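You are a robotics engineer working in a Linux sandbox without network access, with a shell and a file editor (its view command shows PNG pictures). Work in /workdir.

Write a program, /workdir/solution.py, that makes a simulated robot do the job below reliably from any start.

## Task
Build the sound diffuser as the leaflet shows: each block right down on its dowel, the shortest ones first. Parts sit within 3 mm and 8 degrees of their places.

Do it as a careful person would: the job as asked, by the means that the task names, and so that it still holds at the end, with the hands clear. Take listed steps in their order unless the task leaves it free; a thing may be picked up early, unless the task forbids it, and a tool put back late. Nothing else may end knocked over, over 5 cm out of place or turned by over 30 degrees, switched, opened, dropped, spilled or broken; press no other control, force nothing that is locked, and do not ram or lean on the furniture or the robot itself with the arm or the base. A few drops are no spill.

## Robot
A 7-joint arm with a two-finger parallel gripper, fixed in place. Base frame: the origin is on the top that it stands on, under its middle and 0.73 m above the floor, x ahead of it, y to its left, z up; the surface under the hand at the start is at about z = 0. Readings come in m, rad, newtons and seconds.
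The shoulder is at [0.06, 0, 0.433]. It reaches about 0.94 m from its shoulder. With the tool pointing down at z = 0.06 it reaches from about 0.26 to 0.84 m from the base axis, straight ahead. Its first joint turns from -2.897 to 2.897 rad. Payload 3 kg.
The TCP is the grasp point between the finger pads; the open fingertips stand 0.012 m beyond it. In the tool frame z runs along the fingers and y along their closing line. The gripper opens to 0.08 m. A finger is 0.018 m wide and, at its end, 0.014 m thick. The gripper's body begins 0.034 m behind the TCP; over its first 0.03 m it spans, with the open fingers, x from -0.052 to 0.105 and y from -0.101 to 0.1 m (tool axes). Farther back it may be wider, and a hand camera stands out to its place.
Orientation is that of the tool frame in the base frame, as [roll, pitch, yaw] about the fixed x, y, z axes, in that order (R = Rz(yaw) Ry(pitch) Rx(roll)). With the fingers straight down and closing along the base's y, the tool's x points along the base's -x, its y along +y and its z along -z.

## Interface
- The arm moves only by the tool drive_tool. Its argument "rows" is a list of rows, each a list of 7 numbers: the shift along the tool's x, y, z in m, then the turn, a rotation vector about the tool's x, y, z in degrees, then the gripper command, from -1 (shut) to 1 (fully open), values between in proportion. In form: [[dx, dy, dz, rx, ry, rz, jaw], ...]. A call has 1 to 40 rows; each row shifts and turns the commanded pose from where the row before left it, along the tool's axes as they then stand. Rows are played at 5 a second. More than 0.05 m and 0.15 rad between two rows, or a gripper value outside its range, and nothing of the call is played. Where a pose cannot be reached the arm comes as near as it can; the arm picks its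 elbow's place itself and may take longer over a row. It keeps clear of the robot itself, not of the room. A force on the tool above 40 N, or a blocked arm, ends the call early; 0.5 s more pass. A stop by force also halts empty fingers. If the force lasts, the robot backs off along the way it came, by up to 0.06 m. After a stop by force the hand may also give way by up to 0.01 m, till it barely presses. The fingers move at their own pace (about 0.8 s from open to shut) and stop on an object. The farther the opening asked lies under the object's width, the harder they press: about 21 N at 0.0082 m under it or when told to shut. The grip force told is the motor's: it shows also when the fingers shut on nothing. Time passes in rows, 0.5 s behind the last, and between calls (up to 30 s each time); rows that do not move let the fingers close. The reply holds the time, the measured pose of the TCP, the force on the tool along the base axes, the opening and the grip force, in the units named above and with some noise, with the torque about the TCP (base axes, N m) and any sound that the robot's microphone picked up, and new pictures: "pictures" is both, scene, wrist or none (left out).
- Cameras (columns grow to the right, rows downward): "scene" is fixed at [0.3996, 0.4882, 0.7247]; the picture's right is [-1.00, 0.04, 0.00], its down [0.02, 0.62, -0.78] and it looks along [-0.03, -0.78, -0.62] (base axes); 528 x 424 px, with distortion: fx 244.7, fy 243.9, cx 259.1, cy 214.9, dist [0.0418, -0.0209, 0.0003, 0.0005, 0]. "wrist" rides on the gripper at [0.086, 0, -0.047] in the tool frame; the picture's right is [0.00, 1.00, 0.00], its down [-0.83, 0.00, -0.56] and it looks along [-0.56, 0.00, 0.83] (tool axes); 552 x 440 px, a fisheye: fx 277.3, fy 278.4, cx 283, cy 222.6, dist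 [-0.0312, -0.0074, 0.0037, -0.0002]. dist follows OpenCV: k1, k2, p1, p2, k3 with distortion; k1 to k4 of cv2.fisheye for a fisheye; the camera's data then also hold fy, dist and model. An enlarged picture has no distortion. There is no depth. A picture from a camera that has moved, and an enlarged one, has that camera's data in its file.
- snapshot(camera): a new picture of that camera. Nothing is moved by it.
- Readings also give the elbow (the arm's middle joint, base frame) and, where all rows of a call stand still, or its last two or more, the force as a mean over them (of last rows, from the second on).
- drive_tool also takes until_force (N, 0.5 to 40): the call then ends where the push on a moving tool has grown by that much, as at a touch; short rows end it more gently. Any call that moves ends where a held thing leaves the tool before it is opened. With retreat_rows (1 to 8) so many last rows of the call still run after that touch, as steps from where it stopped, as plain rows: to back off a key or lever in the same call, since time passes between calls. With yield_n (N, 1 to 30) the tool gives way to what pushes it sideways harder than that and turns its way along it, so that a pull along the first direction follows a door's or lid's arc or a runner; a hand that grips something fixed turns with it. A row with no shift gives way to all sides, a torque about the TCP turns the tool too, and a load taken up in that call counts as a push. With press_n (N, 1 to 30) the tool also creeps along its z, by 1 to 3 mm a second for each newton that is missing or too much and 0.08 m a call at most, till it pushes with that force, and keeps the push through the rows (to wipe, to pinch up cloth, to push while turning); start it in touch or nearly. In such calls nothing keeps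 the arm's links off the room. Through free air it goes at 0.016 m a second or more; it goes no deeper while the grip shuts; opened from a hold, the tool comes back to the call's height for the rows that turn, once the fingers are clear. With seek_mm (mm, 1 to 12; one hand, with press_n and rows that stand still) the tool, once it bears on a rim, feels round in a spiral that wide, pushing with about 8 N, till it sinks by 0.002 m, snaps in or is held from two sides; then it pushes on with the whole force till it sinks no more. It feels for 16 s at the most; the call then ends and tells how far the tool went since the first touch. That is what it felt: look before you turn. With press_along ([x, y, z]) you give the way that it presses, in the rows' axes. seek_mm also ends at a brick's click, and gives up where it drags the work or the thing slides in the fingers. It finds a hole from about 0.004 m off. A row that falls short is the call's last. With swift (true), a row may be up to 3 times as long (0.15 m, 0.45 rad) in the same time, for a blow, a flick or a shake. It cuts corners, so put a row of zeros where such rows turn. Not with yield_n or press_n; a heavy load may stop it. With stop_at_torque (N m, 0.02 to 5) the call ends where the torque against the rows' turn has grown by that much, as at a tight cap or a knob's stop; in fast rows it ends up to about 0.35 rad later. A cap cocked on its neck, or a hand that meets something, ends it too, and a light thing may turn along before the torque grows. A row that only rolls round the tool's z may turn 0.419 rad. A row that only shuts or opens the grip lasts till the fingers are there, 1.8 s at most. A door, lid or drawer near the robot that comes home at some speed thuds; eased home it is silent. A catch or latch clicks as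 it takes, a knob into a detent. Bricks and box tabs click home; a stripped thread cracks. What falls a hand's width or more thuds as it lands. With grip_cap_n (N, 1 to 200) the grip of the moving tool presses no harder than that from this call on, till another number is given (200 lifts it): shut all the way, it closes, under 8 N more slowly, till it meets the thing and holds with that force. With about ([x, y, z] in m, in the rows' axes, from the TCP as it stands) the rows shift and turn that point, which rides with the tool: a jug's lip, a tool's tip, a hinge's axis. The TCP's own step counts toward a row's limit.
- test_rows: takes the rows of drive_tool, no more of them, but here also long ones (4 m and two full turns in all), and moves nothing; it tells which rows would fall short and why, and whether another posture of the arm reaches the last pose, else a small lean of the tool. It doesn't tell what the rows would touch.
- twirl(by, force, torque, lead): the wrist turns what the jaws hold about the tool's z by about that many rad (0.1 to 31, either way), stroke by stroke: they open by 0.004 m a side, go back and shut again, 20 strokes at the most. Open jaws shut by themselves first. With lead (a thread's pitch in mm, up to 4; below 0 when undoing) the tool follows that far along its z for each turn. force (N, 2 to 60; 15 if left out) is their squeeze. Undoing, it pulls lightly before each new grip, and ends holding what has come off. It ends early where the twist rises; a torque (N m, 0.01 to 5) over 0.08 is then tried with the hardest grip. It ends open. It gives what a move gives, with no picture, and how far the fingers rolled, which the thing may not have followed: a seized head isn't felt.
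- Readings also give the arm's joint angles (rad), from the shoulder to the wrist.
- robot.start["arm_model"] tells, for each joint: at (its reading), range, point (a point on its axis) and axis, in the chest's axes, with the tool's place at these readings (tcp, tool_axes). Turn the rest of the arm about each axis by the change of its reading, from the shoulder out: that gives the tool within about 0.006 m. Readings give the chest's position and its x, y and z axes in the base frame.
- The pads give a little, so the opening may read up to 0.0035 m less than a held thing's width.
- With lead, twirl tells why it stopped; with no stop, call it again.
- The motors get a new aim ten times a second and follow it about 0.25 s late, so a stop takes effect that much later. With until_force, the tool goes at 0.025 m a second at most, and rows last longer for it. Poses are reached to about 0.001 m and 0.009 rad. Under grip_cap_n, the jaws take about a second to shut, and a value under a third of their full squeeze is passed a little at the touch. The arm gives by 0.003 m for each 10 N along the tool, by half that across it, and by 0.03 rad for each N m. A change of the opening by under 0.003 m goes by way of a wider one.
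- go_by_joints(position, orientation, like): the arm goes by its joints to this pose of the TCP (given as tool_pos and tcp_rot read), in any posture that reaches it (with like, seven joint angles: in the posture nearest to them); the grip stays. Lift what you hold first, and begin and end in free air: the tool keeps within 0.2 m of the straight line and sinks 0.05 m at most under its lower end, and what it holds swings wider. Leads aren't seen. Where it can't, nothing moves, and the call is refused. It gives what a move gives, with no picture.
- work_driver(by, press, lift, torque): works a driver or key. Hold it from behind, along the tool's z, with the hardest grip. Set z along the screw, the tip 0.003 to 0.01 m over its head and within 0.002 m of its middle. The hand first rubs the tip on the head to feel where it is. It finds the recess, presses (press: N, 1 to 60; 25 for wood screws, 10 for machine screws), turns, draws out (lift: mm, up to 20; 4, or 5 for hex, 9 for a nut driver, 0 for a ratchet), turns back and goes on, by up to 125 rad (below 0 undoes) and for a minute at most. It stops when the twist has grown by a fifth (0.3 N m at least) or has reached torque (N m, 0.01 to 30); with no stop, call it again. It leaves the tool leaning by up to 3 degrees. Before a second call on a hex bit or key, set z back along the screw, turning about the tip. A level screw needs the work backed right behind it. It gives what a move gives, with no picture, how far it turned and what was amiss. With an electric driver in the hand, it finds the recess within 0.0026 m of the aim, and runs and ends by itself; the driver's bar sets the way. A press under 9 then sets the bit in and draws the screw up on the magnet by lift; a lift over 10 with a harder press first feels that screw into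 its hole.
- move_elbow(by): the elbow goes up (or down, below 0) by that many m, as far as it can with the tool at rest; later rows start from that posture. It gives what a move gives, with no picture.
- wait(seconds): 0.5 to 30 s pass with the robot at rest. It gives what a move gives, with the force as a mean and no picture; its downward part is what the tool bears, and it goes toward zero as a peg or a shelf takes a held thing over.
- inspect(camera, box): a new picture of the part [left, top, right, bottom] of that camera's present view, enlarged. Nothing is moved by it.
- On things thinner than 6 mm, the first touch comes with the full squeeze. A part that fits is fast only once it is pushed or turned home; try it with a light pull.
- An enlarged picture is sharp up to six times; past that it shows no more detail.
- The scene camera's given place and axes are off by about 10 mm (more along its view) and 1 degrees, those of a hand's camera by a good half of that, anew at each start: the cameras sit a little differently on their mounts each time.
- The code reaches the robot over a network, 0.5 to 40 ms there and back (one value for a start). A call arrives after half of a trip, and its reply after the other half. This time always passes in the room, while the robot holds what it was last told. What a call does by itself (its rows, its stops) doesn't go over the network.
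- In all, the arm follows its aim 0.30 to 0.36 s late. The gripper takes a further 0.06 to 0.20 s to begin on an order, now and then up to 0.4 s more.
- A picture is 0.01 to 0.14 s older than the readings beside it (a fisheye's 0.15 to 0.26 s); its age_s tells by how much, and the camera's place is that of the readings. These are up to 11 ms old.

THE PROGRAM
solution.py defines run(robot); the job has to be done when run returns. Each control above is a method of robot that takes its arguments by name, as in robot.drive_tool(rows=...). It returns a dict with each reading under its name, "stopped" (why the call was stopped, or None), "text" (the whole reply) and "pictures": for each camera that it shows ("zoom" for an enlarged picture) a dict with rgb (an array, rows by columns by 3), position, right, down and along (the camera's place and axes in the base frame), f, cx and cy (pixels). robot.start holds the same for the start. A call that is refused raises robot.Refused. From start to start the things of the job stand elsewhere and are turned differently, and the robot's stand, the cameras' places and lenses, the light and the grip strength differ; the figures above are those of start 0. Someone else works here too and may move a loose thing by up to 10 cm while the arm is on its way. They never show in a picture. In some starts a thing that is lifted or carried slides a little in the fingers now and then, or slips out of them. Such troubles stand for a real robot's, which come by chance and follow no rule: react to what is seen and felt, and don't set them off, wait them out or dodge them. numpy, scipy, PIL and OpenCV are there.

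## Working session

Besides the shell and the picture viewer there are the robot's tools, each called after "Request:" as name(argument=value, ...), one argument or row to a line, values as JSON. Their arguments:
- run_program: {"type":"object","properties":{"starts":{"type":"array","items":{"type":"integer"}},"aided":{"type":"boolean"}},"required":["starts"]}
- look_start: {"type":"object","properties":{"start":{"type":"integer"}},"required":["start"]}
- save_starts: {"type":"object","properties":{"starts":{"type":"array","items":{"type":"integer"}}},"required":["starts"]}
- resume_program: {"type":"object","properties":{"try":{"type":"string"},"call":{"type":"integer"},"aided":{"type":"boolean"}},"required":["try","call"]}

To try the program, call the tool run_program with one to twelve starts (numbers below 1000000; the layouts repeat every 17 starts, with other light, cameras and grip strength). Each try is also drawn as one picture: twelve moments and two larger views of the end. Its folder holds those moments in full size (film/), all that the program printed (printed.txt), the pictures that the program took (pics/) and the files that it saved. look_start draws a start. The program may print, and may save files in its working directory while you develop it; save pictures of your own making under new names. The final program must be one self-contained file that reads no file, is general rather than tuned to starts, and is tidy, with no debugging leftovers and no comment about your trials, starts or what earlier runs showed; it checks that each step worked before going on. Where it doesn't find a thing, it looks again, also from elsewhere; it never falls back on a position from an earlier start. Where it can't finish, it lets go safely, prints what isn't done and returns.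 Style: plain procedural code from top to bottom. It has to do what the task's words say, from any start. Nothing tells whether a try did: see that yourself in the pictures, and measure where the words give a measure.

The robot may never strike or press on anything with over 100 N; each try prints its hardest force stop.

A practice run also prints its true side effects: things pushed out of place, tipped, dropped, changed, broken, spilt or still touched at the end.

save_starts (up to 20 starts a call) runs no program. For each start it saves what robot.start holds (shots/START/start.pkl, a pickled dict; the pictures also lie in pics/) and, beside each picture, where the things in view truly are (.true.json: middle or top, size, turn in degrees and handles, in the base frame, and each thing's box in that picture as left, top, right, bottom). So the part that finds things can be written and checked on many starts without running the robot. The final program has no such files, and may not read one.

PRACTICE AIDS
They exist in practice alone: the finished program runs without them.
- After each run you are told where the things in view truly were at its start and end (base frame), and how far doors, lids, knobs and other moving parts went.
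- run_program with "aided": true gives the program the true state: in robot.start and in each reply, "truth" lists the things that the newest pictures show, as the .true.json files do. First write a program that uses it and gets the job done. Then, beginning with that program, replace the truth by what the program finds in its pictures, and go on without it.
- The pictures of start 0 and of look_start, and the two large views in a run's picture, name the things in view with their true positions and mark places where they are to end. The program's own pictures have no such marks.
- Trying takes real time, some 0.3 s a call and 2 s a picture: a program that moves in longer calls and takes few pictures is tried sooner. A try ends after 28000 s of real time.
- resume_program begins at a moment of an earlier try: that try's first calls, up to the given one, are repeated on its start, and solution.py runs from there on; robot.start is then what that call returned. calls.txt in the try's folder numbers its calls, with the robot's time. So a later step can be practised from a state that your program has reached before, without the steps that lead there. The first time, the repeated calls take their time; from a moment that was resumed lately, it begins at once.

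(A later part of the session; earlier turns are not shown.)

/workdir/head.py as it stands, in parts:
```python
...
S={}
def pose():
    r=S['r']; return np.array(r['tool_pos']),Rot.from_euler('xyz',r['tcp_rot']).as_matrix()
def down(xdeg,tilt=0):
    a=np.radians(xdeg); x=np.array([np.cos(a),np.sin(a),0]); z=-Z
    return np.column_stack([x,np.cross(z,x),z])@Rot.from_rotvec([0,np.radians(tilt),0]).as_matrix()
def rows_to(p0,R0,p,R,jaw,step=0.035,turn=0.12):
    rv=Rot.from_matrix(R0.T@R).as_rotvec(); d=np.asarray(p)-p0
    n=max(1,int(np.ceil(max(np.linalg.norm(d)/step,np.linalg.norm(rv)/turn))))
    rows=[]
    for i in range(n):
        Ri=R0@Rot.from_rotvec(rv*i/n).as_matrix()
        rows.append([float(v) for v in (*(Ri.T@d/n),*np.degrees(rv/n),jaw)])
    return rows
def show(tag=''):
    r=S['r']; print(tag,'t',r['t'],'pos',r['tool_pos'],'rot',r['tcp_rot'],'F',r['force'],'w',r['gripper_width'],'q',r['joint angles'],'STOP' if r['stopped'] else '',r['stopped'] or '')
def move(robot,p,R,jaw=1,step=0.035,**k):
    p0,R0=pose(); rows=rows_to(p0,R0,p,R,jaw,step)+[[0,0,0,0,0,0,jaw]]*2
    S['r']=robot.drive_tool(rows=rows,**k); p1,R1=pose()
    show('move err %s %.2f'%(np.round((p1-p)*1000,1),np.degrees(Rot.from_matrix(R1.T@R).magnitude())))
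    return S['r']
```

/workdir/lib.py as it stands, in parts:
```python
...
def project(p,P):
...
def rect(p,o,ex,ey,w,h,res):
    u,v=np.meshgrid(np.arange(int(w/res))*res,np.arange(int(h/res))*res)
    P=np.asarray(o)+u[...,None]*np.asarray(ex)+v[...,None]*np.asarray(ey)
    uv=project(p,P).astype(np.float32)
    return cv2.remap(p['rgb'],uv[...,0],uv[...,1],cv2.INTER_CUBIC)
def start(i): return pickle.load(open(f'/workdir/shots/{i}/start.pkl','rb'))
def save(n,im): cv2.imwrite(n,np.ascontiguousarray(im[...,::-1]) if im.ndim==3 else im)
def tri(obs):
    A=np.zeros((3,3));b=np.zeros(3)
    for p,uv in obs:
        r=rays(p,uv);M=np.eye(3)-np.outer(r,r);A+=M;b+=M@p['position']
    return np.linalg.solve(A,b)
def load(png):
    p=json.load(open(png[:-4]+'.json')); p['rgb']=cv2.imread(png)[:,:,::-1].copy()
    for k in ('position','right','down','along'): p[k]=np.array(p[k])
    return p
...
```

View /workdir/v/a.png

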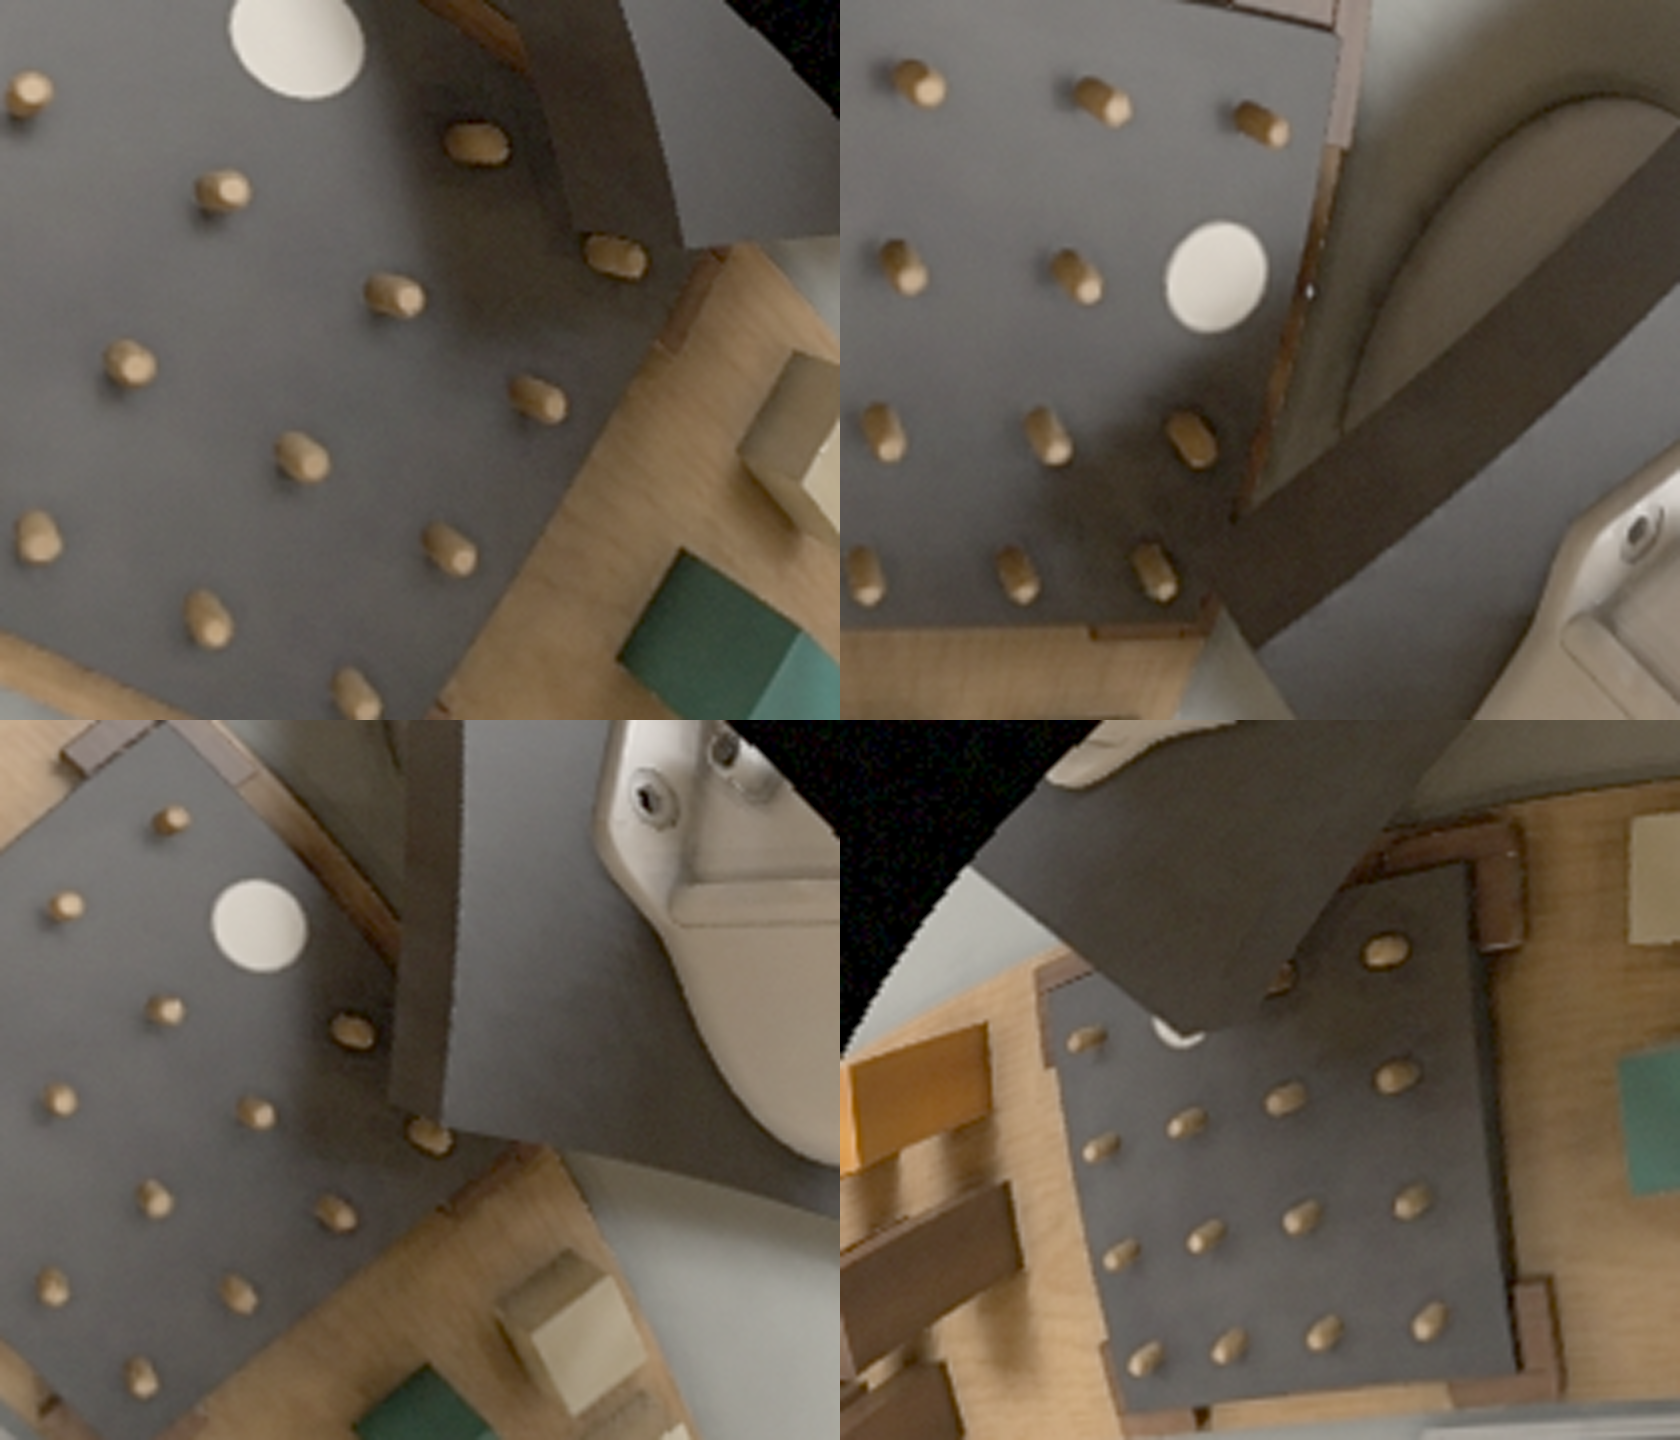

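View /workdir/runs/003_start0/film.png

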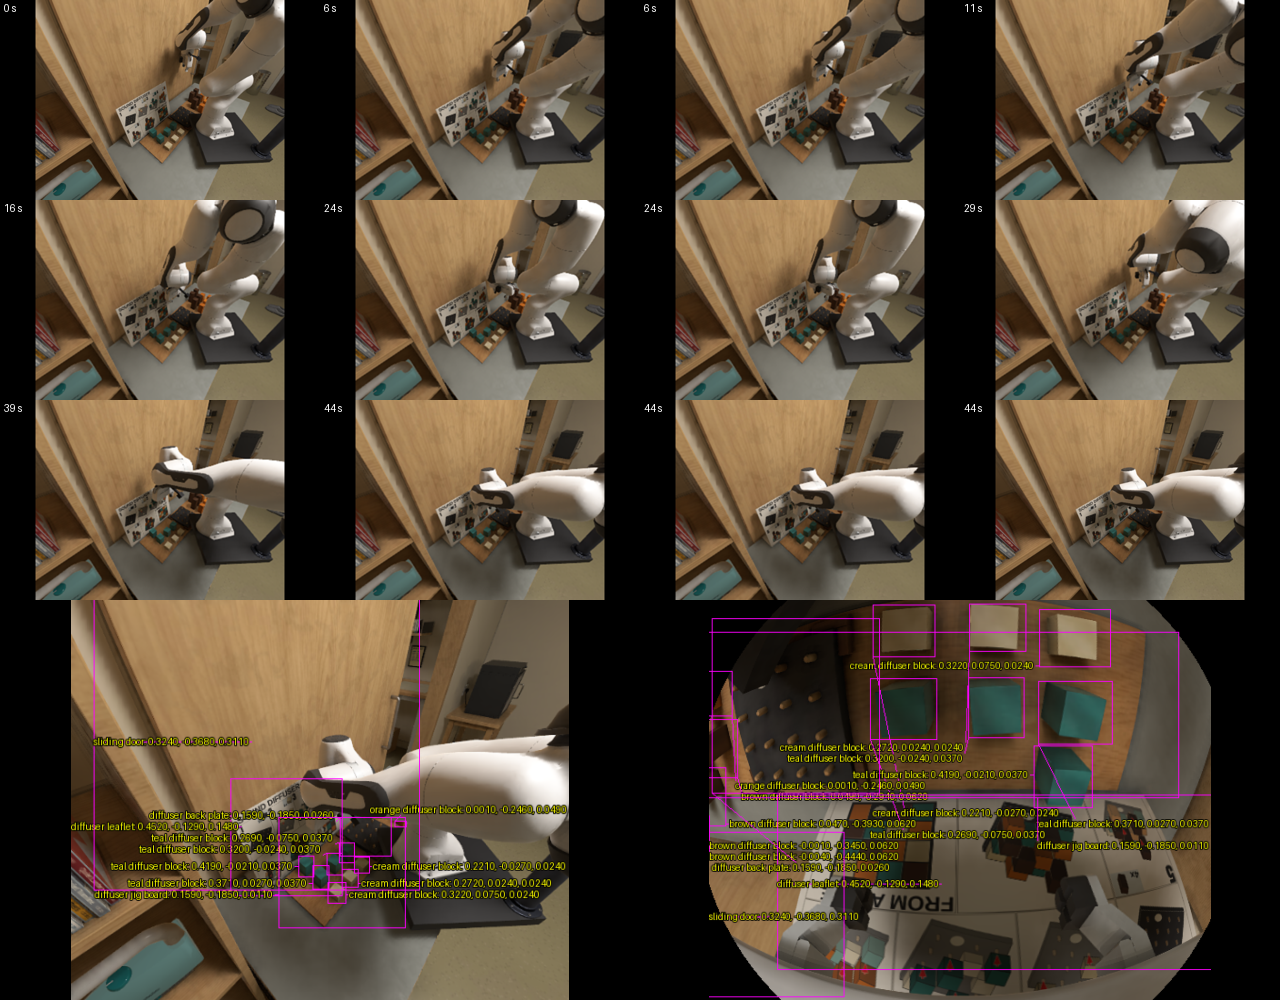

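```bash
cd /workdir; python3 - <<'E'
from lib import *
np.set_printoptions(precision=4,suppress=True)
V={}
for k,(n,(x,y)) in enumerate((('012',(300,0)),('014',(330,90)),('017',(300,0)),('020',(20,0)))):
    V[k]=(load(f'runs/003_start0/pics/{n}_wrist.png'),x,y,(k%2)*840,(k//2)*720)
def T(name,d):
    obs=[]
    for k,(a,b) in d.items():
        p,x,y,ox,oy=V[k]; obs.append((p,np.array([x+(a-ox+.5)/4-.5,y+(b-oy+.5)/4-.5])))
    P=tri(obs); print(name,P,[np.round(project(p,P)-uv,1) for p,uv in obs])
T('slab top',{0:(685,248),1:(1255,648),2:(442,1127),3:(1185,1036)})
T('slab bot',{0:(578,232),1:(1205,572),2:(388,1103),3:(1260,1025)})
T('dot',{0:(297,38),1:(1216,277),2:(259,925)})
T('d31 top',{0:(495,146),1:(1200,452),2:(360,1035)})
T('d30 top',{0:(632,260),1:(1163,585),2:(440,1140),3:(1377,954)})
T('d21 top',{0:(409,300),1:(1057,452),2:(263,1114),3:(1278,1103)})
T('d22 top',{0:(233,190),1:(1089,290),2:(172,1010),3:(1180,1127)})
T('d20 top',{0:(551,407),1:(1023,590),2:(345,1219),3:(1388,1081)})
T('d10 top',{0:(461,560),1:(868,592),2:(244,1301),3:(1405,1207)})
E
```

```text
slab top [ 0.1428 -0.1304  0.1002] [array([-1.7, -0.5]), array([2.3, 0.5]), array([ 0.7, -0.1]), array([1.2, 1.5])]
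slab bot [ 0.144  -0.1296  0.0674] [array([0.2, 0.8]), array([-0.3, -2.8]), array([2.1, 1.5]), array([-0.8,  0.2])]
dot [ 0.0984 -0.1562  0.0204] [array([-1.1,  1. ]), array([ 1.3, -1.1]), array([1.1, 1. ])]
d31 top [ 0.1279 -0.1272  0.0342] [array([-2.3,  0.9]), array([ 1.6, -0.6]), array([1.4, 1.2])]
d30 top [ 0.1551 -0.1012  0.039 ] [array([-1.3,  0.3]), array([ 2.6, -0.2]), array([0.3, 0.5]), array([0.9, 1.1])]
d21 top [ 0.1551 -0.1574  0.0394] [array([-1.5,  0.1]), array([ 2.9, -1. ]), array([0.7, 1.2]), array([0.7, 1. ])]
d22 top [ 0.1268 -0.1856  0.0392] [array([-1.3,  0.5]), array([ 2.9, -0.8]), array([0.6, 0.7]), array([0.8, 0.9])]
d20 top [ 0.1836 -0.1295  0.0394] [array([-0.9,  0.4]), array([ 3. , -0.7]), array([0.1, 0.7]), array([0.9, 1.3])]
d10 top [ 0.212  -0.1578  0.0393] [array([-1.2,  0.4]), array([ 3.1, -1. ]), array([0.4, 0.8]), array([0.7, 1.4])]
```

```bash
cd /workdir; cat head.py > solution.py; cat >> solution.py <<'E'
def run(robot):
    S['r']=robot.start
    r=move(robot,(0.2,-0.27,0.3),down(225))
    r=move(robot,(0.25,-0.15,0.3),down(225),pictures='both')
    for t in r['truth']['things'] if isinstance(r['truth'],dict) else r['truth']:
        if 'block' not in t['name']: print(t)
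    r=move(robot,(0.2,-0.23,0.2),down(225),pictures='both')
    for t in r['truth']['things'] if isinstance(r['truth'],dict) else r['truth']:
        if 'block' not in t['name']: print(t)
    C=np.array([0.159,-0.185,0])
    p0,R0=pose()
    for (i,j,z) in [(3,1,0.116),(3,0,0.066),(2,1,0.041),(1.5,1.5,0.034),(0,3,0.041)]:
        P=C+N*(1.5-i)*0.04+U*(1.5-j)*0.04+Z*z
        for a in ((225,315,45) if i!=1.5 else (270,180,0)):
            R=down(a); Q=P*[1,1,0]+Z*0.2
            rows=rows_to(p0,R0,Q,R,0,step=1,turn=4)+rows_to(Q,R,P,R,0,step=0.03)
            print(i,j,a,robot.test_rows(rows=rows)['text'])
E
```

```text
(no output)
```

Request:
run_program(
  starts=[0],
  aided=true,
)

```text
start 0: the program ran to its end; ended at 7 s after 18 calls; force stops 0; side effects: none; picture: runs/004_start0/film.png
truly, at the start (base frame, m): cream diffuser block middle [0.322, 0.075, 0.024], turned -132.0 degrees; cream diffuser block middle [0.272, 0.024, 0.024], turned -136.0 degrees; cream diffuser block middle [0.221, -0.027, 0.024], turned -138.0 degrees; teal diffuser block middle [0.371, 0.027, 0.037], turned -139.0 degrees; teal diffuser block middle [0.32, -0.024, 0.037], turned -130.0 degrees; teal diffuser block middle [0.269, -0.075, 0.037], turned -133.0 degrees; teal diffuser block middle [0.419, -0.021, 0.037], turned -137.0 degrees; orange diffuser block middle [-0.109, -0.361, 0.049], turned -139.0 degrees; orange diffuser block middle [-0.049, -0.297, 0.049], turned -132.0 degrees; orange diffuser block middle [0.001, -0.246, 0.049], turned -140.0 degrees; orange diffuser block middle [-0.052, -0.396, 0.049], turned -137.0 degrees; brown diffuser block middle [-0.001, -0.345, 0.062], turned -134.0 degrees; brown diffuser block middle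 [0.049, -0.294, 0.062], turned -137.0 degrees; brown diffuser block middle [-0.004, -0.444, 0.062], turned -137.0 degrees; brown diffuser block middle [0.047, -0.393, 0.062], turned -137.0 degrees; sliding door middle [0.324, -0.368, 0.311], slid to 0.97 (shut 0.0, open 0.97)
truly, at the end (base frame, m): cream diffuser block middle [0.322, 0.075, 0.024], turned -132.0 degrees; cream diffuser block middle [0.272, 0.024, 0.024], turned -136.0 degrees; cream diffuser block middle [0.221, -0.027, 0.024], turned -138.0 degrees; teal diffuser block middle [0.371, 0.027, 0.037], turned -139.0 degrees; teal diffuser block middle [0.32, -0.024, 0.037], turned -130.0 degrees; teal diffuser block middle [0.269, -0.075, 0.037], turned -133.0 degrees; teal diffuser block middle [0.419, -0.021, 0.037], turned -137.0 degrees; orange diffuser block middle [0.001, -0.246, 0.049], turned -140.0 degrees; brown diffuser block middle [0.049, -0.294, 0.062], turned -137.0 degrees; sliding door middle [0.324, -0.368, 0.311], slid to 0.97 (shut 0.0, open 0.97); diffuser leaflet middle [0.452, -0.129, 0.148], turned -135.0 degrees; diffuser back plate middle [0.159, -0.185, 0.026], turned -135.0 degrees; diffuser jig board middle [0.159, -0.185, 0.011], turned -135.0 degrees
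truly, parts that move: sliding door slides from 0 (shut) to 970 (open) mm: 970 at the start, 970 to 970 on the way, 970 at the end
y [0.192, -0.192, 0.0] rad about the base axes)
3 1 45 would fall short: row 1, 2, 3, 4 (row 1: joint 2, 4 at its end (1 is at the shoulder); short by 0.151 m and 3.089 rad; no clear posture reaches the last pose from here)
3 0 225 would fall short: row 1, 2, 3, 4, 5, 6 (row 1: joint 2, 4 at its end (1 is at the shoulder); short by 0.14 m and 0.0 rad; no clear posture reaches the last pose from here)
3 0 315 would fall short: row 1, 2, 3, 4, 5, 6 (row 1: joint 2, 4 at its end (1 is at the shoulder); short by 0.14 m and 1.553 rad; no clear posture reaches the last pose from here)
3 0 45 would fall short: row 1, 2, 3, 4, 5, 6 (row 1: joint 2, 4 at its end (1 is at the shoulder); short by 0.14 m and 3.089 rad; no clear posture reaches the last pose from here)
2 1 225 would fall short: row 1, 2, 3, 4, 5, 6, 7 (row 1: joint 2, 4 at its end (1 is at the shoulder); short by 0.126 m and 0.0 rad; no clear posture reaches the last pose from here)
2 1 315 would fall short: row 1, 2, 3, 4, 5, 6, 7 (row 1: joint 2, 4 at its end (1 is at the shoulder); short by 0.126 m and 1.518 rad; no clear posture reaches the last pose from here; it does with the tool turned by [0.367, 0.367, 0.0] rad about the base axes)
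2 1 45 would fall short: row 1, 2, 3, 4, 5, 6, 7 (row 1: joint 2, 4 at its end (1 is at the shoulder); short by 0.126 m and 3.037 rad; no clear posture reaches the last pose from here)
1.5 1.5 270 would fall short: row 1, 2, 3, 4, 5, 6, 7 (row 1: joint 2, 4 at its end (1 is at the shoulder); short by 0.129 m and 0.785 rad; another posture of the arm reaches the last pose)
1.5 1.5 180 would fall short: row 1, 2, 3, 4, 5, 6, 7 (row 1: joint 2, 4 at its end (1 is at the shoulder); short by 0.129 m and 0.768 rad; no clear posture reaches the last pose from here; it does with the tool turned by [0.0, 0.262, 0.0] rad about the base axes)
1.5 1.5 0 would fall short: row 1, 2, 3, 4, 5, 6, 7 (row 1: joint 2, 4 at its end (1 is at the shoulder); short by 0.127 m and 2.269 rad; no clear posture reaches the last pose from here; it does with the tool turned by [0.0, 0.262, 0.0] rad about the base axes)
0 3 225 every row is in reach
0 3 315 would fall short: row 1, 2, 3, 4, 5, 6, 7 (row 1: joint 2, 4 at its end (1 is at the shoulder); short by 0.144 m and 1.344 rad; another posture of the arm reaches the last pose)
0 3 45 would fall short: row 1 (row 1: joint 2, 4 at its end (1 is at the shoulder); short by 0.142 m and 2.653 rad; another posture of the arm reaches the last pose)
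```

```bash
cd /workdir; head -12 runs/004_start0/printed.txt | cut -c1-420
```

```text
move err [ 1.   0.5 -1.8] 0.18 t 2.6 pos [0.201, -0.2695, 0.2982] rot [-3.14, -0.002, -2.358] F [0.7, 0.2, 0.3] w 0.08 q [-1.073, -0.55, -0.019, 2.991, -0.017, 0.698, -1.861]  
move err [ 1.  -1.4  0.9] 0.36 t 5.5 pos [0.251, -0.1514, 0.3009] rot [3.136, 0.002, -2.358] F [0.8, 0.4, 0.5] w 0.08 q [-1.667, -1.719, 1.237, 3.032, 1.253, 1.759, -2.342]  
{'name': 'sliding door', 'centre': [0.324, -0.368, 0.311], 'handles': [[-0.032, -0.647, 0.295]], 'moves': 'slides', 'axis': [0.71, 0.71, 0.0], 'now': 0.97, 'shut_open': [0.0, 0.97]}
{'name': 'diffuser leaflet', 'centre': [0.452, -0.129, 0.148], 'size': [0.42, 0.115, 0.296], 'yaw': -135.0, 'tilt': 0, 'foot_top_z': [0.0, 0.296]}
{'name': 'diffuser back plate', 'centre': [0.159, -0.185, 0.026], 'size': [0.168, 0.168, 0.033], 'yaw': -135.0, 'tilt': 0, 'foot_top_z': [0.009, 0.042]}
{'name': 'diffuser jig board', 'centre': [0.159, -0.185, 0.011], 'size': [0.8, 0.205, 0.021], 'yaw': -135.0, 'tilt': 0, 'foot_top_z': [0.0, 0.021]}
move err [47.2 71.1 93.1] 0.38 t 6.4 pos [0.2472, -0.1589, 0.2931] rot [3.136, 0.003, -2.358] F [0.1, 0.7, 0.0] w 0.08 q [-1.702, -1.723, 1.278, 3.032, 1.293, 1.761, -2.377]  
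{'name': 'sliding door', 'centre': [0.324, -0.368, 0.311], 'handles': [[-0.032, -0.647, 0.295]], 'moves': 'slides', 'axis': [0.71, 0.71, 0.0], 'now': 0.97, 'shut_open': [0.0, 0.97]}
{'name': 'diffuser leaflet', 'centre': [0.452, -0.129, 0.148], 'size': [0.42, 0.115, 0.296], 'yaw': -135.0, 'tilt': 0, 'foot_top_z': [0.0, 0.296]}
{'name': 'diffuser back plate', 'centre': [0.159, -0.185, 0.026], 'size': [0.168, 0.168, 0.033], 'yaw': -135.0, 'tilt': 0, 'foot_top_z': [0.009, 0.042]}
{'name': 'diffuser jig board', 'centre': [0.159, -0.185, 0.011], 'size': [0.8, 0.205, 0.021], 'yaw': -135.0, 'tilt': 0, 'foot_top_z': [0.0, 0.021]}
3 1 225 would fall short: row 1, 2, 3, 4 (row 1: joint 2, 4 at its end (1 is at the shoulder); short by 0.151 m and 0.0 rad; no clear posture reaches the last pose from here)
```

```bash
cd /workdir; cat > kin.py <<'E'
import numpy as np
from scipy.spatial.transform import Rotation as Rot
ARM={}
def set_arm(st):
    m=st['arm_model']; c=np.array(st['chest position'])
    ARM.update(at=np.array(m['at']),lim=np.array(m['range']),pt=np.array(m['point'])+c,ax=np.array([a/np.linalg.norm(a) for a in np.array(m['axis'])]),tcp=np.array(m['tcp'])+c,R=Rot.from_matrix(np.array(m['tool_axes']).T).as_matrix())
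def rod(a,t):
    K=np.array([[0,-a[2],a[1]],[a[2],0,-a[0]],[-a[1],a[0],0]]); return np.eye(3)+np.sin(t)*K+(1-np.cos(t))*K@K
def fk(q):
    R=np.eye(3);t=np.zeros(3);P=[];A=[]
    for i in range(7):
        P.append(R@ARM['pt'][i]+t);A.append(R@ARM['ax'][i])
        Ri=rod(ARM['ax'][i],q[i]-ARM['at'][i]); t=t+R@(ARM['pt'][i]-Ri@ARM['pt'][i]); R=R@Ri
    return R@ARM['tcp']+t,R@ARM['R'],np.array(P),np.array(A)
def ik(p,R,q0,fix=None,it=60):
    q=np.array(q0,float); free=[i for i in range(7) if i!=fix]
    for _ in range(it):
        t,Rt,P,A=fk(q); e=np.r_[p-t,0.3*Rot.from_matrix(R@Rt.T).as_rotvec()]
        if np.linalg.norm(e)<1e-5: return q
        J=np.vstack([np.cross(A,t-P).T,0.3*A.T])[:,free]
        d=J.T@np.linalg.solve(J@J.T+1e-5*np.eye(6),e); q[free]+=d*min(1,0.4/np.abs(d).max())
    return None
def margin(q): return np.minimum(q-ARM['lim'][:,0],ARM['lim'][:,1]-q)
E
python3 - <<'E'
from lib import *
from kin import *
from head import down,U,N,Z
np.set_printoptions(precision=3,suppress=True,linewidth=200)
set_arm(start(0))
print(fk([-1.36, -1.107, 1.59, 2.962, 1.499, 1.115, -0.374])[0],[0.3306, -0.0699, 0.2006])
def fam(p,R):
    for sg in (1,-1):
        a=np.arctan2(p[1],p[0]-0.06); q=np.array([a,0.3,0,2.8,0,0.1,0]); 
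        q[6]=a-np.arctan2(-R[1,0],-R[0,0]); q[6]=(q[6]+3.9)%(2*np.pi)-3.9
        for q3 in np.arange(0,2.6,0.3)*sg:
            q[2]=q3; s=ik(p,R,q,2)
            if s is None: print('  x',q3); continue
            q=s; t,_,P,A=fk(q); print('  ',q,'m %.2f'%margin(q).min(),margin(q).argmin(),'elbow',P[3],'wrist',P[5],'r %.3f'%np.hypot(P[5,0]-.06,P[5,1]))
for z in (0.034,0.15):
  for R in (down(270),down(270,-15),down(270,15)):
    print(z,R[:,2]); fam(np.array([0.159,-0.185,z]),R)
E
```

```text
[ 0.33  -0.071  0.201] [0.3306, -0.0699, 0.2006]
0.034 [ 0.  0. -1.]
   [-1.079  0.778  0.     2.991  0.    -0.627 -2.65 ] m -0.05 5 elbow [ 0.192 -0.247  0.6  ] wrist [ 0.118 -0.107  0.241] r 0.122
   [-1.37   0.817  0.3    2.974  0.36  -0.658 -3.021] m -0.08 5 elbow [ 0.14  -0.274  0.592] wrist [ 0.149 -0.098  0.241] r 0.132
   [-1.716  0.974  0.6    2.917  0.713 -0.796 -3.464] m -0.22 5 elbow [ 0.063 -0.303  0.554] wrist [ 0.187 -0.102  0.241] r 0.163
  x 0.8999999999999999
  x 1.2
  x 1.5
  x 1.7999999999999998
  x 2.1
   [-3.354 -1.157  2.4    2.868 -0.852 -0.965 -1.559] m -0.49 0 elbow [ 0.355 -0.12   0.504] wrist [ 0.071 -0.186  0.241] r 0.186
   [-1.079  0.778 -0.     2.991  0.    -0.627 -2.65 ] m -0.05 5 elbow [ 0.192 -0.247  0.6  ] wrist [ 0.118 -0.107  0.241] r 0.122
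   [-0.788  0.817 -0.3    2.975 -0.36  -0.658 -2.278] m -0.08 5 elbow [ 0.243 -0.219  0.592] wrist [ 0.092 -0.128  0.241] r 0.132
   [-0.442  0.974 -0.6    2.917 -0.712 -0.796 -1.836] m -0.22 5 elbow [ 0.311 -0.17   0.554] wrist [ 0.074 -0.162  0.241] r 0.163
  x -0.8999999999999999
  x -1.2
  x -1.5
  x -1.7999999999999998
  x -2.1
   [ 1.195 -1.157 -2.4    2.868  0.852 -0.965 -3.741] m -0.39 5 elbow [-0.003 -0.312  0.504] wrist [ 0.209 -0.112  0.241] r 0.186
0.034 [ 0.     0.259 -0.966]
   [-0.836  0.628  0.     2.723  1.648  0.175 -4.073] m -0.43 6 elbow [ 0.229 -0.187  0.64 ] wrist [ 0.23  -0.188  0.248] r 0.253
   [-1.212  0.666  0.3    2.713  1.595 -0.033 -4.115] m -0.47 6 elbow [ 0.173 -0.232  0.633] wrist [ 0.232 -0.191  0.247] r 0.257
   [-1.608  0.803  0.6    2.691  1.555 -0.304 -4.2  ] m -0.55 6 elbow [ 0.096 -0.276  0.604] wrist [ 0.236 -0.197  0.245] r 0.264
   [-2.115  1.227  0.9    2.658  1.412 -0.843 -4.33 ] m -0.68 6 elbow [-0.048 -0.303  0.491] wrist [ 0.241 -0.207  0.242] r 0.275
  x 1.2
  x 1.5
  x 1.7999999999999998
  x 2.1
   [-2.963 -0.919  2.4    2.764  1.818  0.845 -3.911] m -0.26 6 elbow [ 0.353 -0.004  0.576] wrist [ 0.22  -0.178  0.25 ] r 0.239
   [-0.836  0.628 -0.     2.723  1.648  0.175 -4.073] m -0.43 6 elbow [ 0.229 -0.187  0.64 ] wrist [ 0.23  -0.188  0.248] r 0.253
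   [-0.459  0.66  -0.3    2.735  1.698  0.382 -4.027] m -0.38 6 elbow [ 0.279 -0.135  0.635] wrist [ 0.227 -0.185  0.248] r 0.249
   [-0.051  0.787 -0.6    2.751  1.765  0.651 -3.962] m -0.31 6 elbow [ 0.329 -0.06   0.608] wrist [ 0.223 -0.181  0.249] r 0.244
  x -0.8999999999999999
  x -1.2
  x -1.5
  x -1.7999999999999998
  x -2.1
   [ 1.323 -0.934 -2.4    2.681  1.504 -0.491 -4.238] m -0.59 6 elbow [ 0.043 -0.295  0.572] wrist [ 0.237 -0.2    0.244] r 0.267
0.034 [-0.    -0.259 -0.966]
   [-0.874  1.009  0.     2.978  0.192 -1.056 -2.557] m -0.48 5 elbow [ 0.26  -0.239  0.532] wrist [ 0.111 -0.061  0.215] r 0.079
   [-1.312  1.08   0.3    2.946  0.393 -1.153 -2.984] m -0.58 5 elbow [ 0.164 -0.299  0.512] wrist [ 0.145 -0.048  0.211] r 0.098
   [-1.903  1.389  0.6    2.875  0.522 -1.405 -3.601] m -0.83 5 elbow [-0.002 -0.321  0.423] wrist [ 0.198 -0.055  0.214] r 0.149
  x 0.8999999999999999
  x 1.2
  x 1.5
  x 1.7999999999999998
  x 2.1
  x 2.4
   [-0.874  1.009 -0.     2.978  0.192 -1.056 -2.557] m -0.48 5 elbow [ 0.26  -0.239  0.532] wrist [ 0.111 -0.061  0.215] r 0.079
   [-0.461  1.061 -0.3    2.985 -0.051 -1.034 -2.133] m -0.46 5 elbow [ 0.331 -0.162  0.519] wrist [ 0.085 -0.086  0.222] r 0.090
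   [ 0.019  1.294 -0.6    2.956 -0.351 -1.123 -1.56 ] m -0.55 5 elbow [ 0.383 -0.04   0.454] wrist [ 0.071 -0.132  0.234] r 0.133
  x -0.8999999999999999
  x -1.2
  x -1.5
  x -1.7999999999999998
  x -2.1
  x -2.4
0.15 [ 0.  0. -1.]
   [-1.079  0.012  0.     3.251  0.    -0.121 -2.65 ] m -0.21 3 elbow [ 0.101 -0.076  0.748] wrist [ 0.118 -0.107  0.357] r 0.122
   [-1.368  0.012  0.3    3.251  0.03  -0.121 -2.668] m -0.21 3 elbow [ 0.1   -0.076  0.748] wrist [ 0.119 -0.107  0.357] r 0.122
   [-1.654  0.014  0.6    3.25   0.066 -0.12  -2.691] m -0.21 3 elbow [ 0.1   -0.076  0.748] wrist [ 0.121 -0.106  0.357] r 0.122
   [-1.932  0.019  0.9    3.249  0.126 -0.121 -2.728] m -0.21 3 elbow [ 0.1   -0.076  0.748] wrist [ 0.124 -0.104  0.357] r 0.122
   [-2.166  0.039  1.2    3.243  0.306 -0.121 -2.841] m -0.21 3 elbow [ 0.1   -0.078  0.748] wrist [ 0.133 -0.101  0.357] r 0.125
  x 1.5
  x 1.7999999999999998
   [-3.245 -0.024  2.1    3.248 -0.177 -0.121 -2.54 ] m -0.38 0 elbow [ 0.102 -0.076  0.748] wrist [ 0.109 -0.112  0.357] r 0.123
   [-3.513 -0.016  2.4    3.25  -0.09  -0.121 -2.594] m -0.65 0 elbow [ 0.101 -0.076  0.748] wrist [ 0.113 -0.11   0.357] r 0.122
   [-1.079  0.012 -0.     3.251  0.    -0.121 -2.65 ] m -0.21 3 elbow [ 0.101 -0.076  0.748] wrist [ 0.118 -0.107  0.357] r 0.122
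   [-0.79   0.012 -0.3    3.251 -0.029 -0.121 -2.631] m -0.21 3 elbow [ 0.101 -0.076  0.748] wrist [ 0.116 -0.108  0.357] r 0.122
   [-0.503  0.014 -0.6    3.25  -0.065 -0.121 -2.609] m -0.21 3 elbow [ 0.101 -0.076  0.748] wrist [ 0.114 -0.109  0.357] r 0.122
   [-0.225  0.019 -0.9    3.249 -0.124 -0.121 -2.572] m -0.21 3 elbow [ 0.101 -0.076  0.748] wrist [ 0.112 -0.111  0.357] r 0.122
   [ 0.01   0.039 -1.2    3.244 -0.301 -0.121 -2.462] m -0.21 3 elbow [ 0.103 -0.076  0.748] wrist [ 0.104 -0.117  0.357] r 0.125
  x -1.5
  x -1.7999999999999998
   [ 1.086 -0.024 -2.1    3.248  0.175 -0.121 -2.759] m -0.21 3 elbow [ 0.1   -0.077  0.748] wrist [ 0.126 -0.103  0.357] r 0.123
   [ 1.354 -0.016 -2.4    3.25   0.089 -0.121 -2.705] m -0.21 3 elbow [ 0.1   -0.076  0.748] wrist [ 0.122 -0.105  0.357] r 0.122
0.15 [ 0.     0.259 -0.966]
   [-1.038 -0.026  0.     3.11   0.441  0.313 -3.046] m -0.07 3 elbow [ 0.098 -0.064  0.751] wrist [ 0.151 -0.154  0.373] r 0.179
   [-1.327 -0.026  0.3    3.108  0.471  0.317 -3.065] m -0.07 3 elbow [ 0.101 -0.062  0.751] wrist [ 0.152 -0.154  0.373] r 0.179
   [-1.615 -0.029  0.6    3.106  0.502  0.322 -3.086] m -0.07 3 elbow [ 0.104 -0.061  0.751] wrist [ 0.154 -0.154  0.373] r 0.180
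   [-1.9   -0.036  0.9    3.102  0.542  0.329 -3.112] m -0.07 3 elbow [ 0.108 -0.059  0.751] wrist [ 0.156 -0.154  0.373] r 0.181
   [-2.177 -0.051  1.2    3.097  0.607  0.341 -3.154] m -0.06 3 elbow [ 0.115 -0.055  0.75 ] wrist [ 0.16  -0.154  0.373] r 0.183
   [-2.422 -0.104  1.5    3.081  0.758  0.381 -3.253] m -0.04 3 elbow [ 0.135 -0.044  0.748] wrist [ 0.169 -0.154  0.373] r 0.189
   [-3.023  0.105  1.8    3.125 -0.035  0.286 -2.745] m -0.16 0 elbow [ 0.055 -0.081  0.749] wrist [ 0.125 -0.16   0.371] r 0.173
   [-3.222  0.059  2.1    3.121  0.222  0.292 -2.907] m -0.36 0 elbow [ 0.077 -0.073  0.751] wrist [ 0.139 -0.156  0.372] r 0.175
   [-3.48   0.039  2.4    3.117  0.332  0.301 -2.976] m -0.62 0 elbow [ 0.087 -0.069  0.751] wrist [ 0.145 -0.155  0.372] r 0.176
   [-1.038 -0.026 -0.     3.11   0.441  0.313 -3.046] m -0.07 3 elbow [ 0.098 -0.064  0.751] wrist [ 0.151 -0.154  0.373] r 0.179
   [-0.751 -0.029 -0.3    3.112  0.407  0.309 -3.025] m -0.08 3 elbow [ 0.094 -0.065  0.751] wrist [ 0.149 -0.154  0.373] r 0.178
   [-0.468 -0.034 -0.6    3.115  0.362  0.304 -2.995] m -0.08 3 elbow [ 0.09  -0.067  0.751] wrist [ 0.146 -0.155  0.372] r 0.177
   [-0.198 -0.047 -0.9    3.119  0.284  0.297 -2.946] m -0.08 3 elbow [ 0.083 -0.071  0.751] wrist [ 0.142 -0.155  0.372] r 0.176
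   [ 0.035 -0.078 -1.2    3.125  0.111  0.287 -2.837] m -0.09 3 elbow [ 0.068 -0.077  0.75 ] wrist [ 0.133 -0.158  0.372] r 0.173
   [ 0.189 -0.147 -1.5    3.12  -0.261  0.295 -2.602] m -0.08 3 elbow [ 0.036 -0.088  0.747] wrist [ 0.114 -0.166  0.369] r 0.174
   [ 0.168 -0.515 -1.8    3.035 -1.111  0.571 -2.051] m 0.00 3 elbow [-0.096 -0.108  0.699] wrist [ 0.081 -0.199  0.36 ] r 0.200
   [ 1.109  0.042 -2.1    3.1    0.568  0.334 -3.129] m -0.06 3 elbow [ 0.111 -0.057  0.751] wrist [ 0.158 -0.154  0.373] r 0.182
   [ 1.391  0.032 -2.4    3.104  0.52   0.325 -3.097] m -0.07 3 elbow [ 0.106 -0.06   0.751] wrist [ 0.155 -0.154  0.373] r 0.181
0.15 [-0.    -0.259 -0.966]
   [-0.797  0.287  0.     3.293  0.303 -0.651 -2.629] m -0.26 3 elbow [ 0.178 -0.121  0.713] wrist [ 0.116 -0.057  0.33 ] r 0.080
   [-1.077  0.308  0.3    3.282  0.442 -0.676 -2.75 ] m -0.25 3 elbow [ 0.162 -0.139  0.71 ] wrist [ 0.125 -0.053  0.329] r 0.084
   [-1.367  0.37   0.6    3.263  0.599 -0.725 -2.901] m -0.23 3 elbow [ 0.141 -0.165  0.703] wrist [ 0.138 -0.049  0.328] r 0.092
   [-1.697  0.544  0.9    3.221  0.801 -0.858 -3.153] m -0.28 5 elbow [ 0.098 -0.214  0.677] wrist [ 0.16  -0.046  0.327] r 0.110
  x 1.2
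  x 1.5
  x 1.7999999999999998
   [-3.043 -0.514  2.1    3.283 -0.431 -0.674 -2.034] m -0.25 3 elbow [ 0.258 -0.052  0.688] wrist [ 0.08  -0.093  0.34 ] r 0.096
   [-3.283 -0.365  2.4    3.302 -0.113 -0.634 -2.298] m -0.42 0 elbow [ 0.22  -0.079  0.707] wrist [ 0.093 -0.075  0.335] r 0.082
   [-0.797  0.287 -0.     3.293  0.303 -0.651 -2.629] m -0.26 3 elbow [ 0.178 -0.121  0.713] wrist [ 0.116 -0.057  0.33 ] r 0.080
   [-0.524  0.294 -0.3    3.3    0.16  -0.636 -2.513] m -0.26 3 elbow [ 0.192 -0.105  0.713] wrist [ 0.107 -0.063  0.332] r 0.079
   [-0.261  0.331 -0.6    3.303 -0.011 -0.631 -2.378] m -0.27 3 elbow [ 0.209 -0.088  0.71 ] wrist [ 0.098 -0.07   0.333] r 0.080
   [-0.013  0.424 -0.9    3.296 -0.257 -0.645 -2.183] m -0.26 3 elbow [ 0.236 -0.067  0.7  ] wrist [ 0.087 -0.083  0.337] r 0.087
   [ 0.253  0.793 -1.2    3.231 -0.765 -0.824 -1.675] m -0.25 5 elbow [ 0.317 -0.013  0.634] wrist [ 0.072 -0.123  0.348] r 0.123
  x -1.5
  x -1.7999999999999998
   [ 1.196 -0.831 -2.1    3.168  0.923 -1.093 -3.43 ] m -0.52 5 elbow [ 0.03  -0.269  0.615] wrist [ 0.184 -0.05   0.328] r 0.134
   [ 1.628 -0.427 -2.4    3.248  0.686 -0.768 -2.998] m -0.21 3 elbow [ 0.126 -0.183  0.696] wrist [ 0.146 -0.047  0.327] r 0.099
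```

```bash
cd /workdir; cat > head2.py <<'E'
def planar(p,R,q3=0.0):
    a=np.arctan2(p[1],p[0]-0.06); q=np.array([a,0.0,0,2.6,0,0.5,0.])
    q[6]=a-np.arctan2(-R[1,0],-R[0,0]); q[6]=(q[6]+3.93)%(2*np.pi)-3.93
    for v in np.linspace(0,q3,int(abs(q3)/0.2)+1):
        q[2]=v; q=ik(np.array(p),R,q,2)
        if q is None: return None
    return q
def joints(robot,p,R,like=None):
    like=planar(p,R) if like is None else like
    try:
        S['r']=robot.go_by_joints(position=[float(v) for v in p],orientation=[float(v) for v in Rot.from_matrix(R).as_euler('xyz')],like=[float(v) for v in like])
        show('joints like %s'%np.round(like,2))
    except robot.Refused as e: print('refused',e)
E
cat head.py kin.py head2.py > solution.py; cat >> solution.py <<'E'
def zoom_at(robot,cam,P,half):
    c=robot.start['pictures']['scene']; d=np.array([c['right'],c['down'],c['along']])@(np.array(P)-c['position'])
    u,v=c['cx']+c['f']*d[0]/d[2],c['cy']+c['f']*d[1]/d[2]
    return robot.inspect(camera='scene',box=[int(u-half),int(v-half),int(u+half),int(v+half)])
def run(robot):
    S['r']=robot.start; set_arm(robot.start)
    move(robot,(0.2,-0.27,0.36),down(135))
    joints(robot,(0.36,0.0,0.36),down(180))
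    P=np.array([0.36,0.26,0.33]); view=P-robot.start['pictures']['scene']['position']; view/=np.linalg.norm(view)
    z=-Z-view*(-Z@view); z/=np.linalg.norm(z)
    out=[]
    for x in (np.cross(view,z),view):
        if x[0]>0.5: x=-x
        R=np.column_stack([x,np.cross(z,x),z])
        joints(robot,P,R)
        r=zoom_at(robot,'scene',P-z*0.09,80); out.append((S['r']['tool_pos'],S['r']['tcp_rot'],r['pictures']['zoom']))
    pickle.dump(out,open('grip.pkl','wb'))
    joints(robot,(0.33,0.27,0.3),down(225))
    robot.snapshot(camera='wrist')
    joints(robot,(0.33,0.27,0.3),down(45))
    robot.snapshot(camera='wrist')
    joints(robot,(0.36,0.0,0.3),down(180))
    joints(robot,(0.27,-0.23,0.3),down(135))
    C=np.array([0.159,-0.185,0.034])
    p0,R0=pose()
    for a,t in ((90,15),(90,20),(90,30),(270,0),(270,-10),(135,15),(135,20),(135,30)):
        R=down(a,t); print(a,t,R[:,2].round(2),np.round(planar(C,R),2))
        Q=C+Z*0.15+N*0.08
        rows=rows_to(p0,R0,Q,R,0,step=1,turn=4)+rows_to(Q,R,C+Z*0.03,R,0,step=0.03)+rows_to(C+Z*0.03,R,C,R,0,step=0.03)
        print('   ',robot.test_rows(rows=rows)['text'])
E
```

```text
(no output)
```

Request:
run_program(
  starts=[0],
  aided=true,
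)

```text
start 0: the program crashed; ended at 29 s after 18 calls; force stops 0; side effects: none; picture: runs/005_start0/film.png
truly, at the start (base frame, m): cream diffuser block middle [0.322, 0.075, 0.024], turned -132.0 degrees; cream diffuser block middle [0.272, 0.024, 0.024], turned -136.0 degrees; cream diffuser block middle [0.221, -0.027, 0.024], turned -138.0 degrees; teal diffuser block middle [0.371, 0.027, 0.037], turned -139.0 degrees; teal diffuser block middle [0.32, -0.024, 0.037], turned -130.0 degrees; teal diffuser block middle [0.269, -0.075, 0.037], turned -133.0 degrees; teal diffuser block middle [0.419, -0.021, 0.037], turned -137.0 degrees; orange diffuser block middle [-0.109, -0.361, 0.049], turned -139.0 degrees; orange diffuser block middle [-0.049, -0.297, 0.049], turned -132.0 degrees; orange diffuser block middle [0.001, -0.246, 0.049], turned -140.0 degrees; orange diffuser block middle [-0.052, -0.396, 0.049], turned -137.0 degrees; brown diffuser block middle [-0.001, -0.345, 0.062], turned -134.0 degrees; brown diffuser block middle [0.049, -0.294, 0.062], turned -137.0 degrees; brown diffuser block middle [-0.004, -0.444, 0.062], turned -137.0 degrees; brown diffuser block middle [0.047, -0.393, 0.062], turned -137.0 degrees; sliding door middle [0.324, -0.368, 0.311], slid to 0.97 (shut 0.0, open 0.97)
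truly, at the end (base frame, m): cream diffuser block middle [0.322, 0.075, 0.024], turned -132.0 degrees; cream diffuser block middle [0.272, 0.024, 0.024], turned -136.0 degrees; cream diffuser block middle [0.221, -0.027, 0.024], turned -138.0 degrees; teal diffuser block middle [0.371, 0.027, 0.037], turned -139.0 degrees; teal diffuser block middle [0.32, -0.024, 0.037], turned -130.0 degrees; teal diffuser block middle [0.269, -0.075, 0.037], turned -133.0 degrees; teal diffuser block middle [0.419, -0.021, 0.037], turned -137.0 degrees; orange diffuser block middle [-0.109, -0.361, 0.049], turned -139.0 degrees; orange diffuser block middle [-0.049, -0.297, 0.049], turned -132.0 degrees; orange diffuser block middle [0.001, -0.246, 0.049], turned -140.0 degrees; orange diffuser block middle [-0.052, -0.396, 0.049], turned -137.0 degrees; brown diffuser block middle [-0.001, -0.345, 0.062], turned -134.0 degrees; brown diffuser block middle [0.049, -0.294, 0.062], turned -137.0 degrees; brown diffuser block middle [-0.004, -0.444, 0.062], turned -137.0 degrees; brown diffuser block middle [0.047, -0.393, 0.062], turned -137.0 degrees; sliding door middle [0.324, -0.368, 0.311], slid to 0.97 (shut 0.0, open 0.97)
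truly, parts that move: sliding door slides from 0 (shut) to 970 (open) mm: 970 at the start, 970 to 970 on the way, 970 at the end
812, 0.749, -2.431]  
joints like [ 0.79 -0.28  0.    2.76  0.    0.66 -0.  ] t 16.2 pos [0.33, 0.2699, 0.3001] rot [3.142, 0.002, -2.36] F [0.3, -0.3, -0.5] w 0.08 q [0.749, -0.278, 0.038, 2.759, 0.019, 0.66, -0.01]  
joints like [ 0.79 -0.28  0.    2.76  0.    0.66 -3.14] t 21.4 pos [0.33, 0.2698, 0.3001] rot [-3.141, 0.0, 0.785] F [-0.1, -0.2, 0.2] w 0.08 q [0.801, -0.278, -0.017, 2.759, -0.009, 0.66, -3.136]  
joints like [ 0.   -0.57  0.    3.    0.    0.71  0.  ] t 26.5 pos [0.36, 0.0001, 0.3] rot [-3.14, 0.002, 3.14] F [0.1, 0.0, -0.1] w 0.08 q [-0.012, -0.572, 0.017, 3.002, 0.012, 0.71, -0.005]  
joints like [-0.83 -0.52  0.    2.97  0.    0.7  -0.04] t 28.7 pos [0.2696, -0.2303, 0.3002] rot [3.141, -0.001, 2.354] F [0.1, -0.4, -0.5] w 0.08 q [-0.815, -0.524, -0.021, 2.965, -0.014, 0.703, -0.035]  
90 15 [ 0.    0.26 -0.97] [-0.84  0.63  0.    2.72  1.65  0.17 -0.93]
    every row is in reach
90 20 [ 0.    0.34 -0.94] [-0.89  0.61  0.    2.75  1.32  0.22 -0.67]
    every row is in reach
90 30 [ 0.    0.5  -0.87] [-1.05  0.6   0.    2.75  0.79  0.36 -0.29]
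    every row is in reach
270 0 [ 0.  0. -1.] [-1.08  0.78  0.    2.99  0.   -0.63 -2.65]
    every row is in reach
270 -10 [ 0.    0.17 -0.98] [-1.21  0.67  0.    2.95 -0.19 -0.32 -2.61]
    every row is in reach
135 15 [-0.18  0.18 -0.97] [-0.93  0.63  0.    2.92  0.26 -0.15 -0.4 ]
    every row is in reach
Traceback (most recent call last):
  File "solution.py", line 87, in run
    R=down(a,t); print(a,t,R[:,2].round(2),np.round(planar(C,R),2))
                                           ~~~~~~~~^^^^^^^^^^^^^^^
TypeError: unsupported operand type(s) for *: 'NoneType' and 'float'
```

```bash
cd /workdir; ls runs/005_start0 runs/005_start0/pics; python3 - <<'E'
from lib import *
from scipy.spatial.transform import Rotation as Rot
import glob
o=pickle.load(open(glob.glob('runs/005_start0/**/grip.pkl',recursive=True)[0],'rb'))
ims=[]
for k,(pos,rot,p) in enumerate(o):
    R=Rot.from_euler('xyz',rot).as_matrix(); ex=R[:,k]; ez=R[:,2]
    im=rect(p,np.array(pos)-ex*0.15-ez*0.26,ex,ez,0.3,0.3,0.0004)
    for v in np.arange(-0.15,0.151,0.05):
        c=int((v+0.15)/0.0004); cv2.line(im,(c,0),(c,750),(0,255,0),1); cv2.putText(im,'%d'%round(v*1000),(c+2,12),0,0.5,(0,255,0))
    for v in np.arange(-0.25,0.03,0.05):
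        c=int((v+0.26)/0.0004); cv2.line(im,(0,c),(750,c),(0,255,0),1); cv2.putText(im,'%d'%round(v*1000),(2,c-2),0,0.5,(0,255,0))
    ims.append(im)
w=[cv2.resize(load(f)['rgb'],(750,598)) for f in sorted(glob.glob('runs/005_start0/pics/*wrist.png'))[1:]]
save('v/a.png',np.vstack([np.hstack(ims),np.hstack(w)]))
E
```

```text
runs/005_start0:
calls.txt
film
film.png
grip.pkl
pics
printed.txt
solution.py

runs/005_start0/pics:
000_scene.json
000_scene.png
000_wrist.json
000_wrist.png
005_zoom.json
005_zoom.png
008_zoom.json
008_zoom.png
010_wrist.json
010_wrist.png
013_wrist.json
013_wrist.pngTraceback (most recent call last):
  File "<stdin>", line 15, in <module>
    return _nx.concatenate(arrs, 0, dtype=dtype, casting=casting)
           ~~~~~~~~~~~~~~~^^^^^^^^^^^^^^^^^^^^^^^^^^^^^^^^^^^^^^^
ValueError: all the input array dimensions except for the concatenation axis must match exactly, but along dimension 1, the array at index 0 has size 1498 and the array at index 1 has size 1500
```

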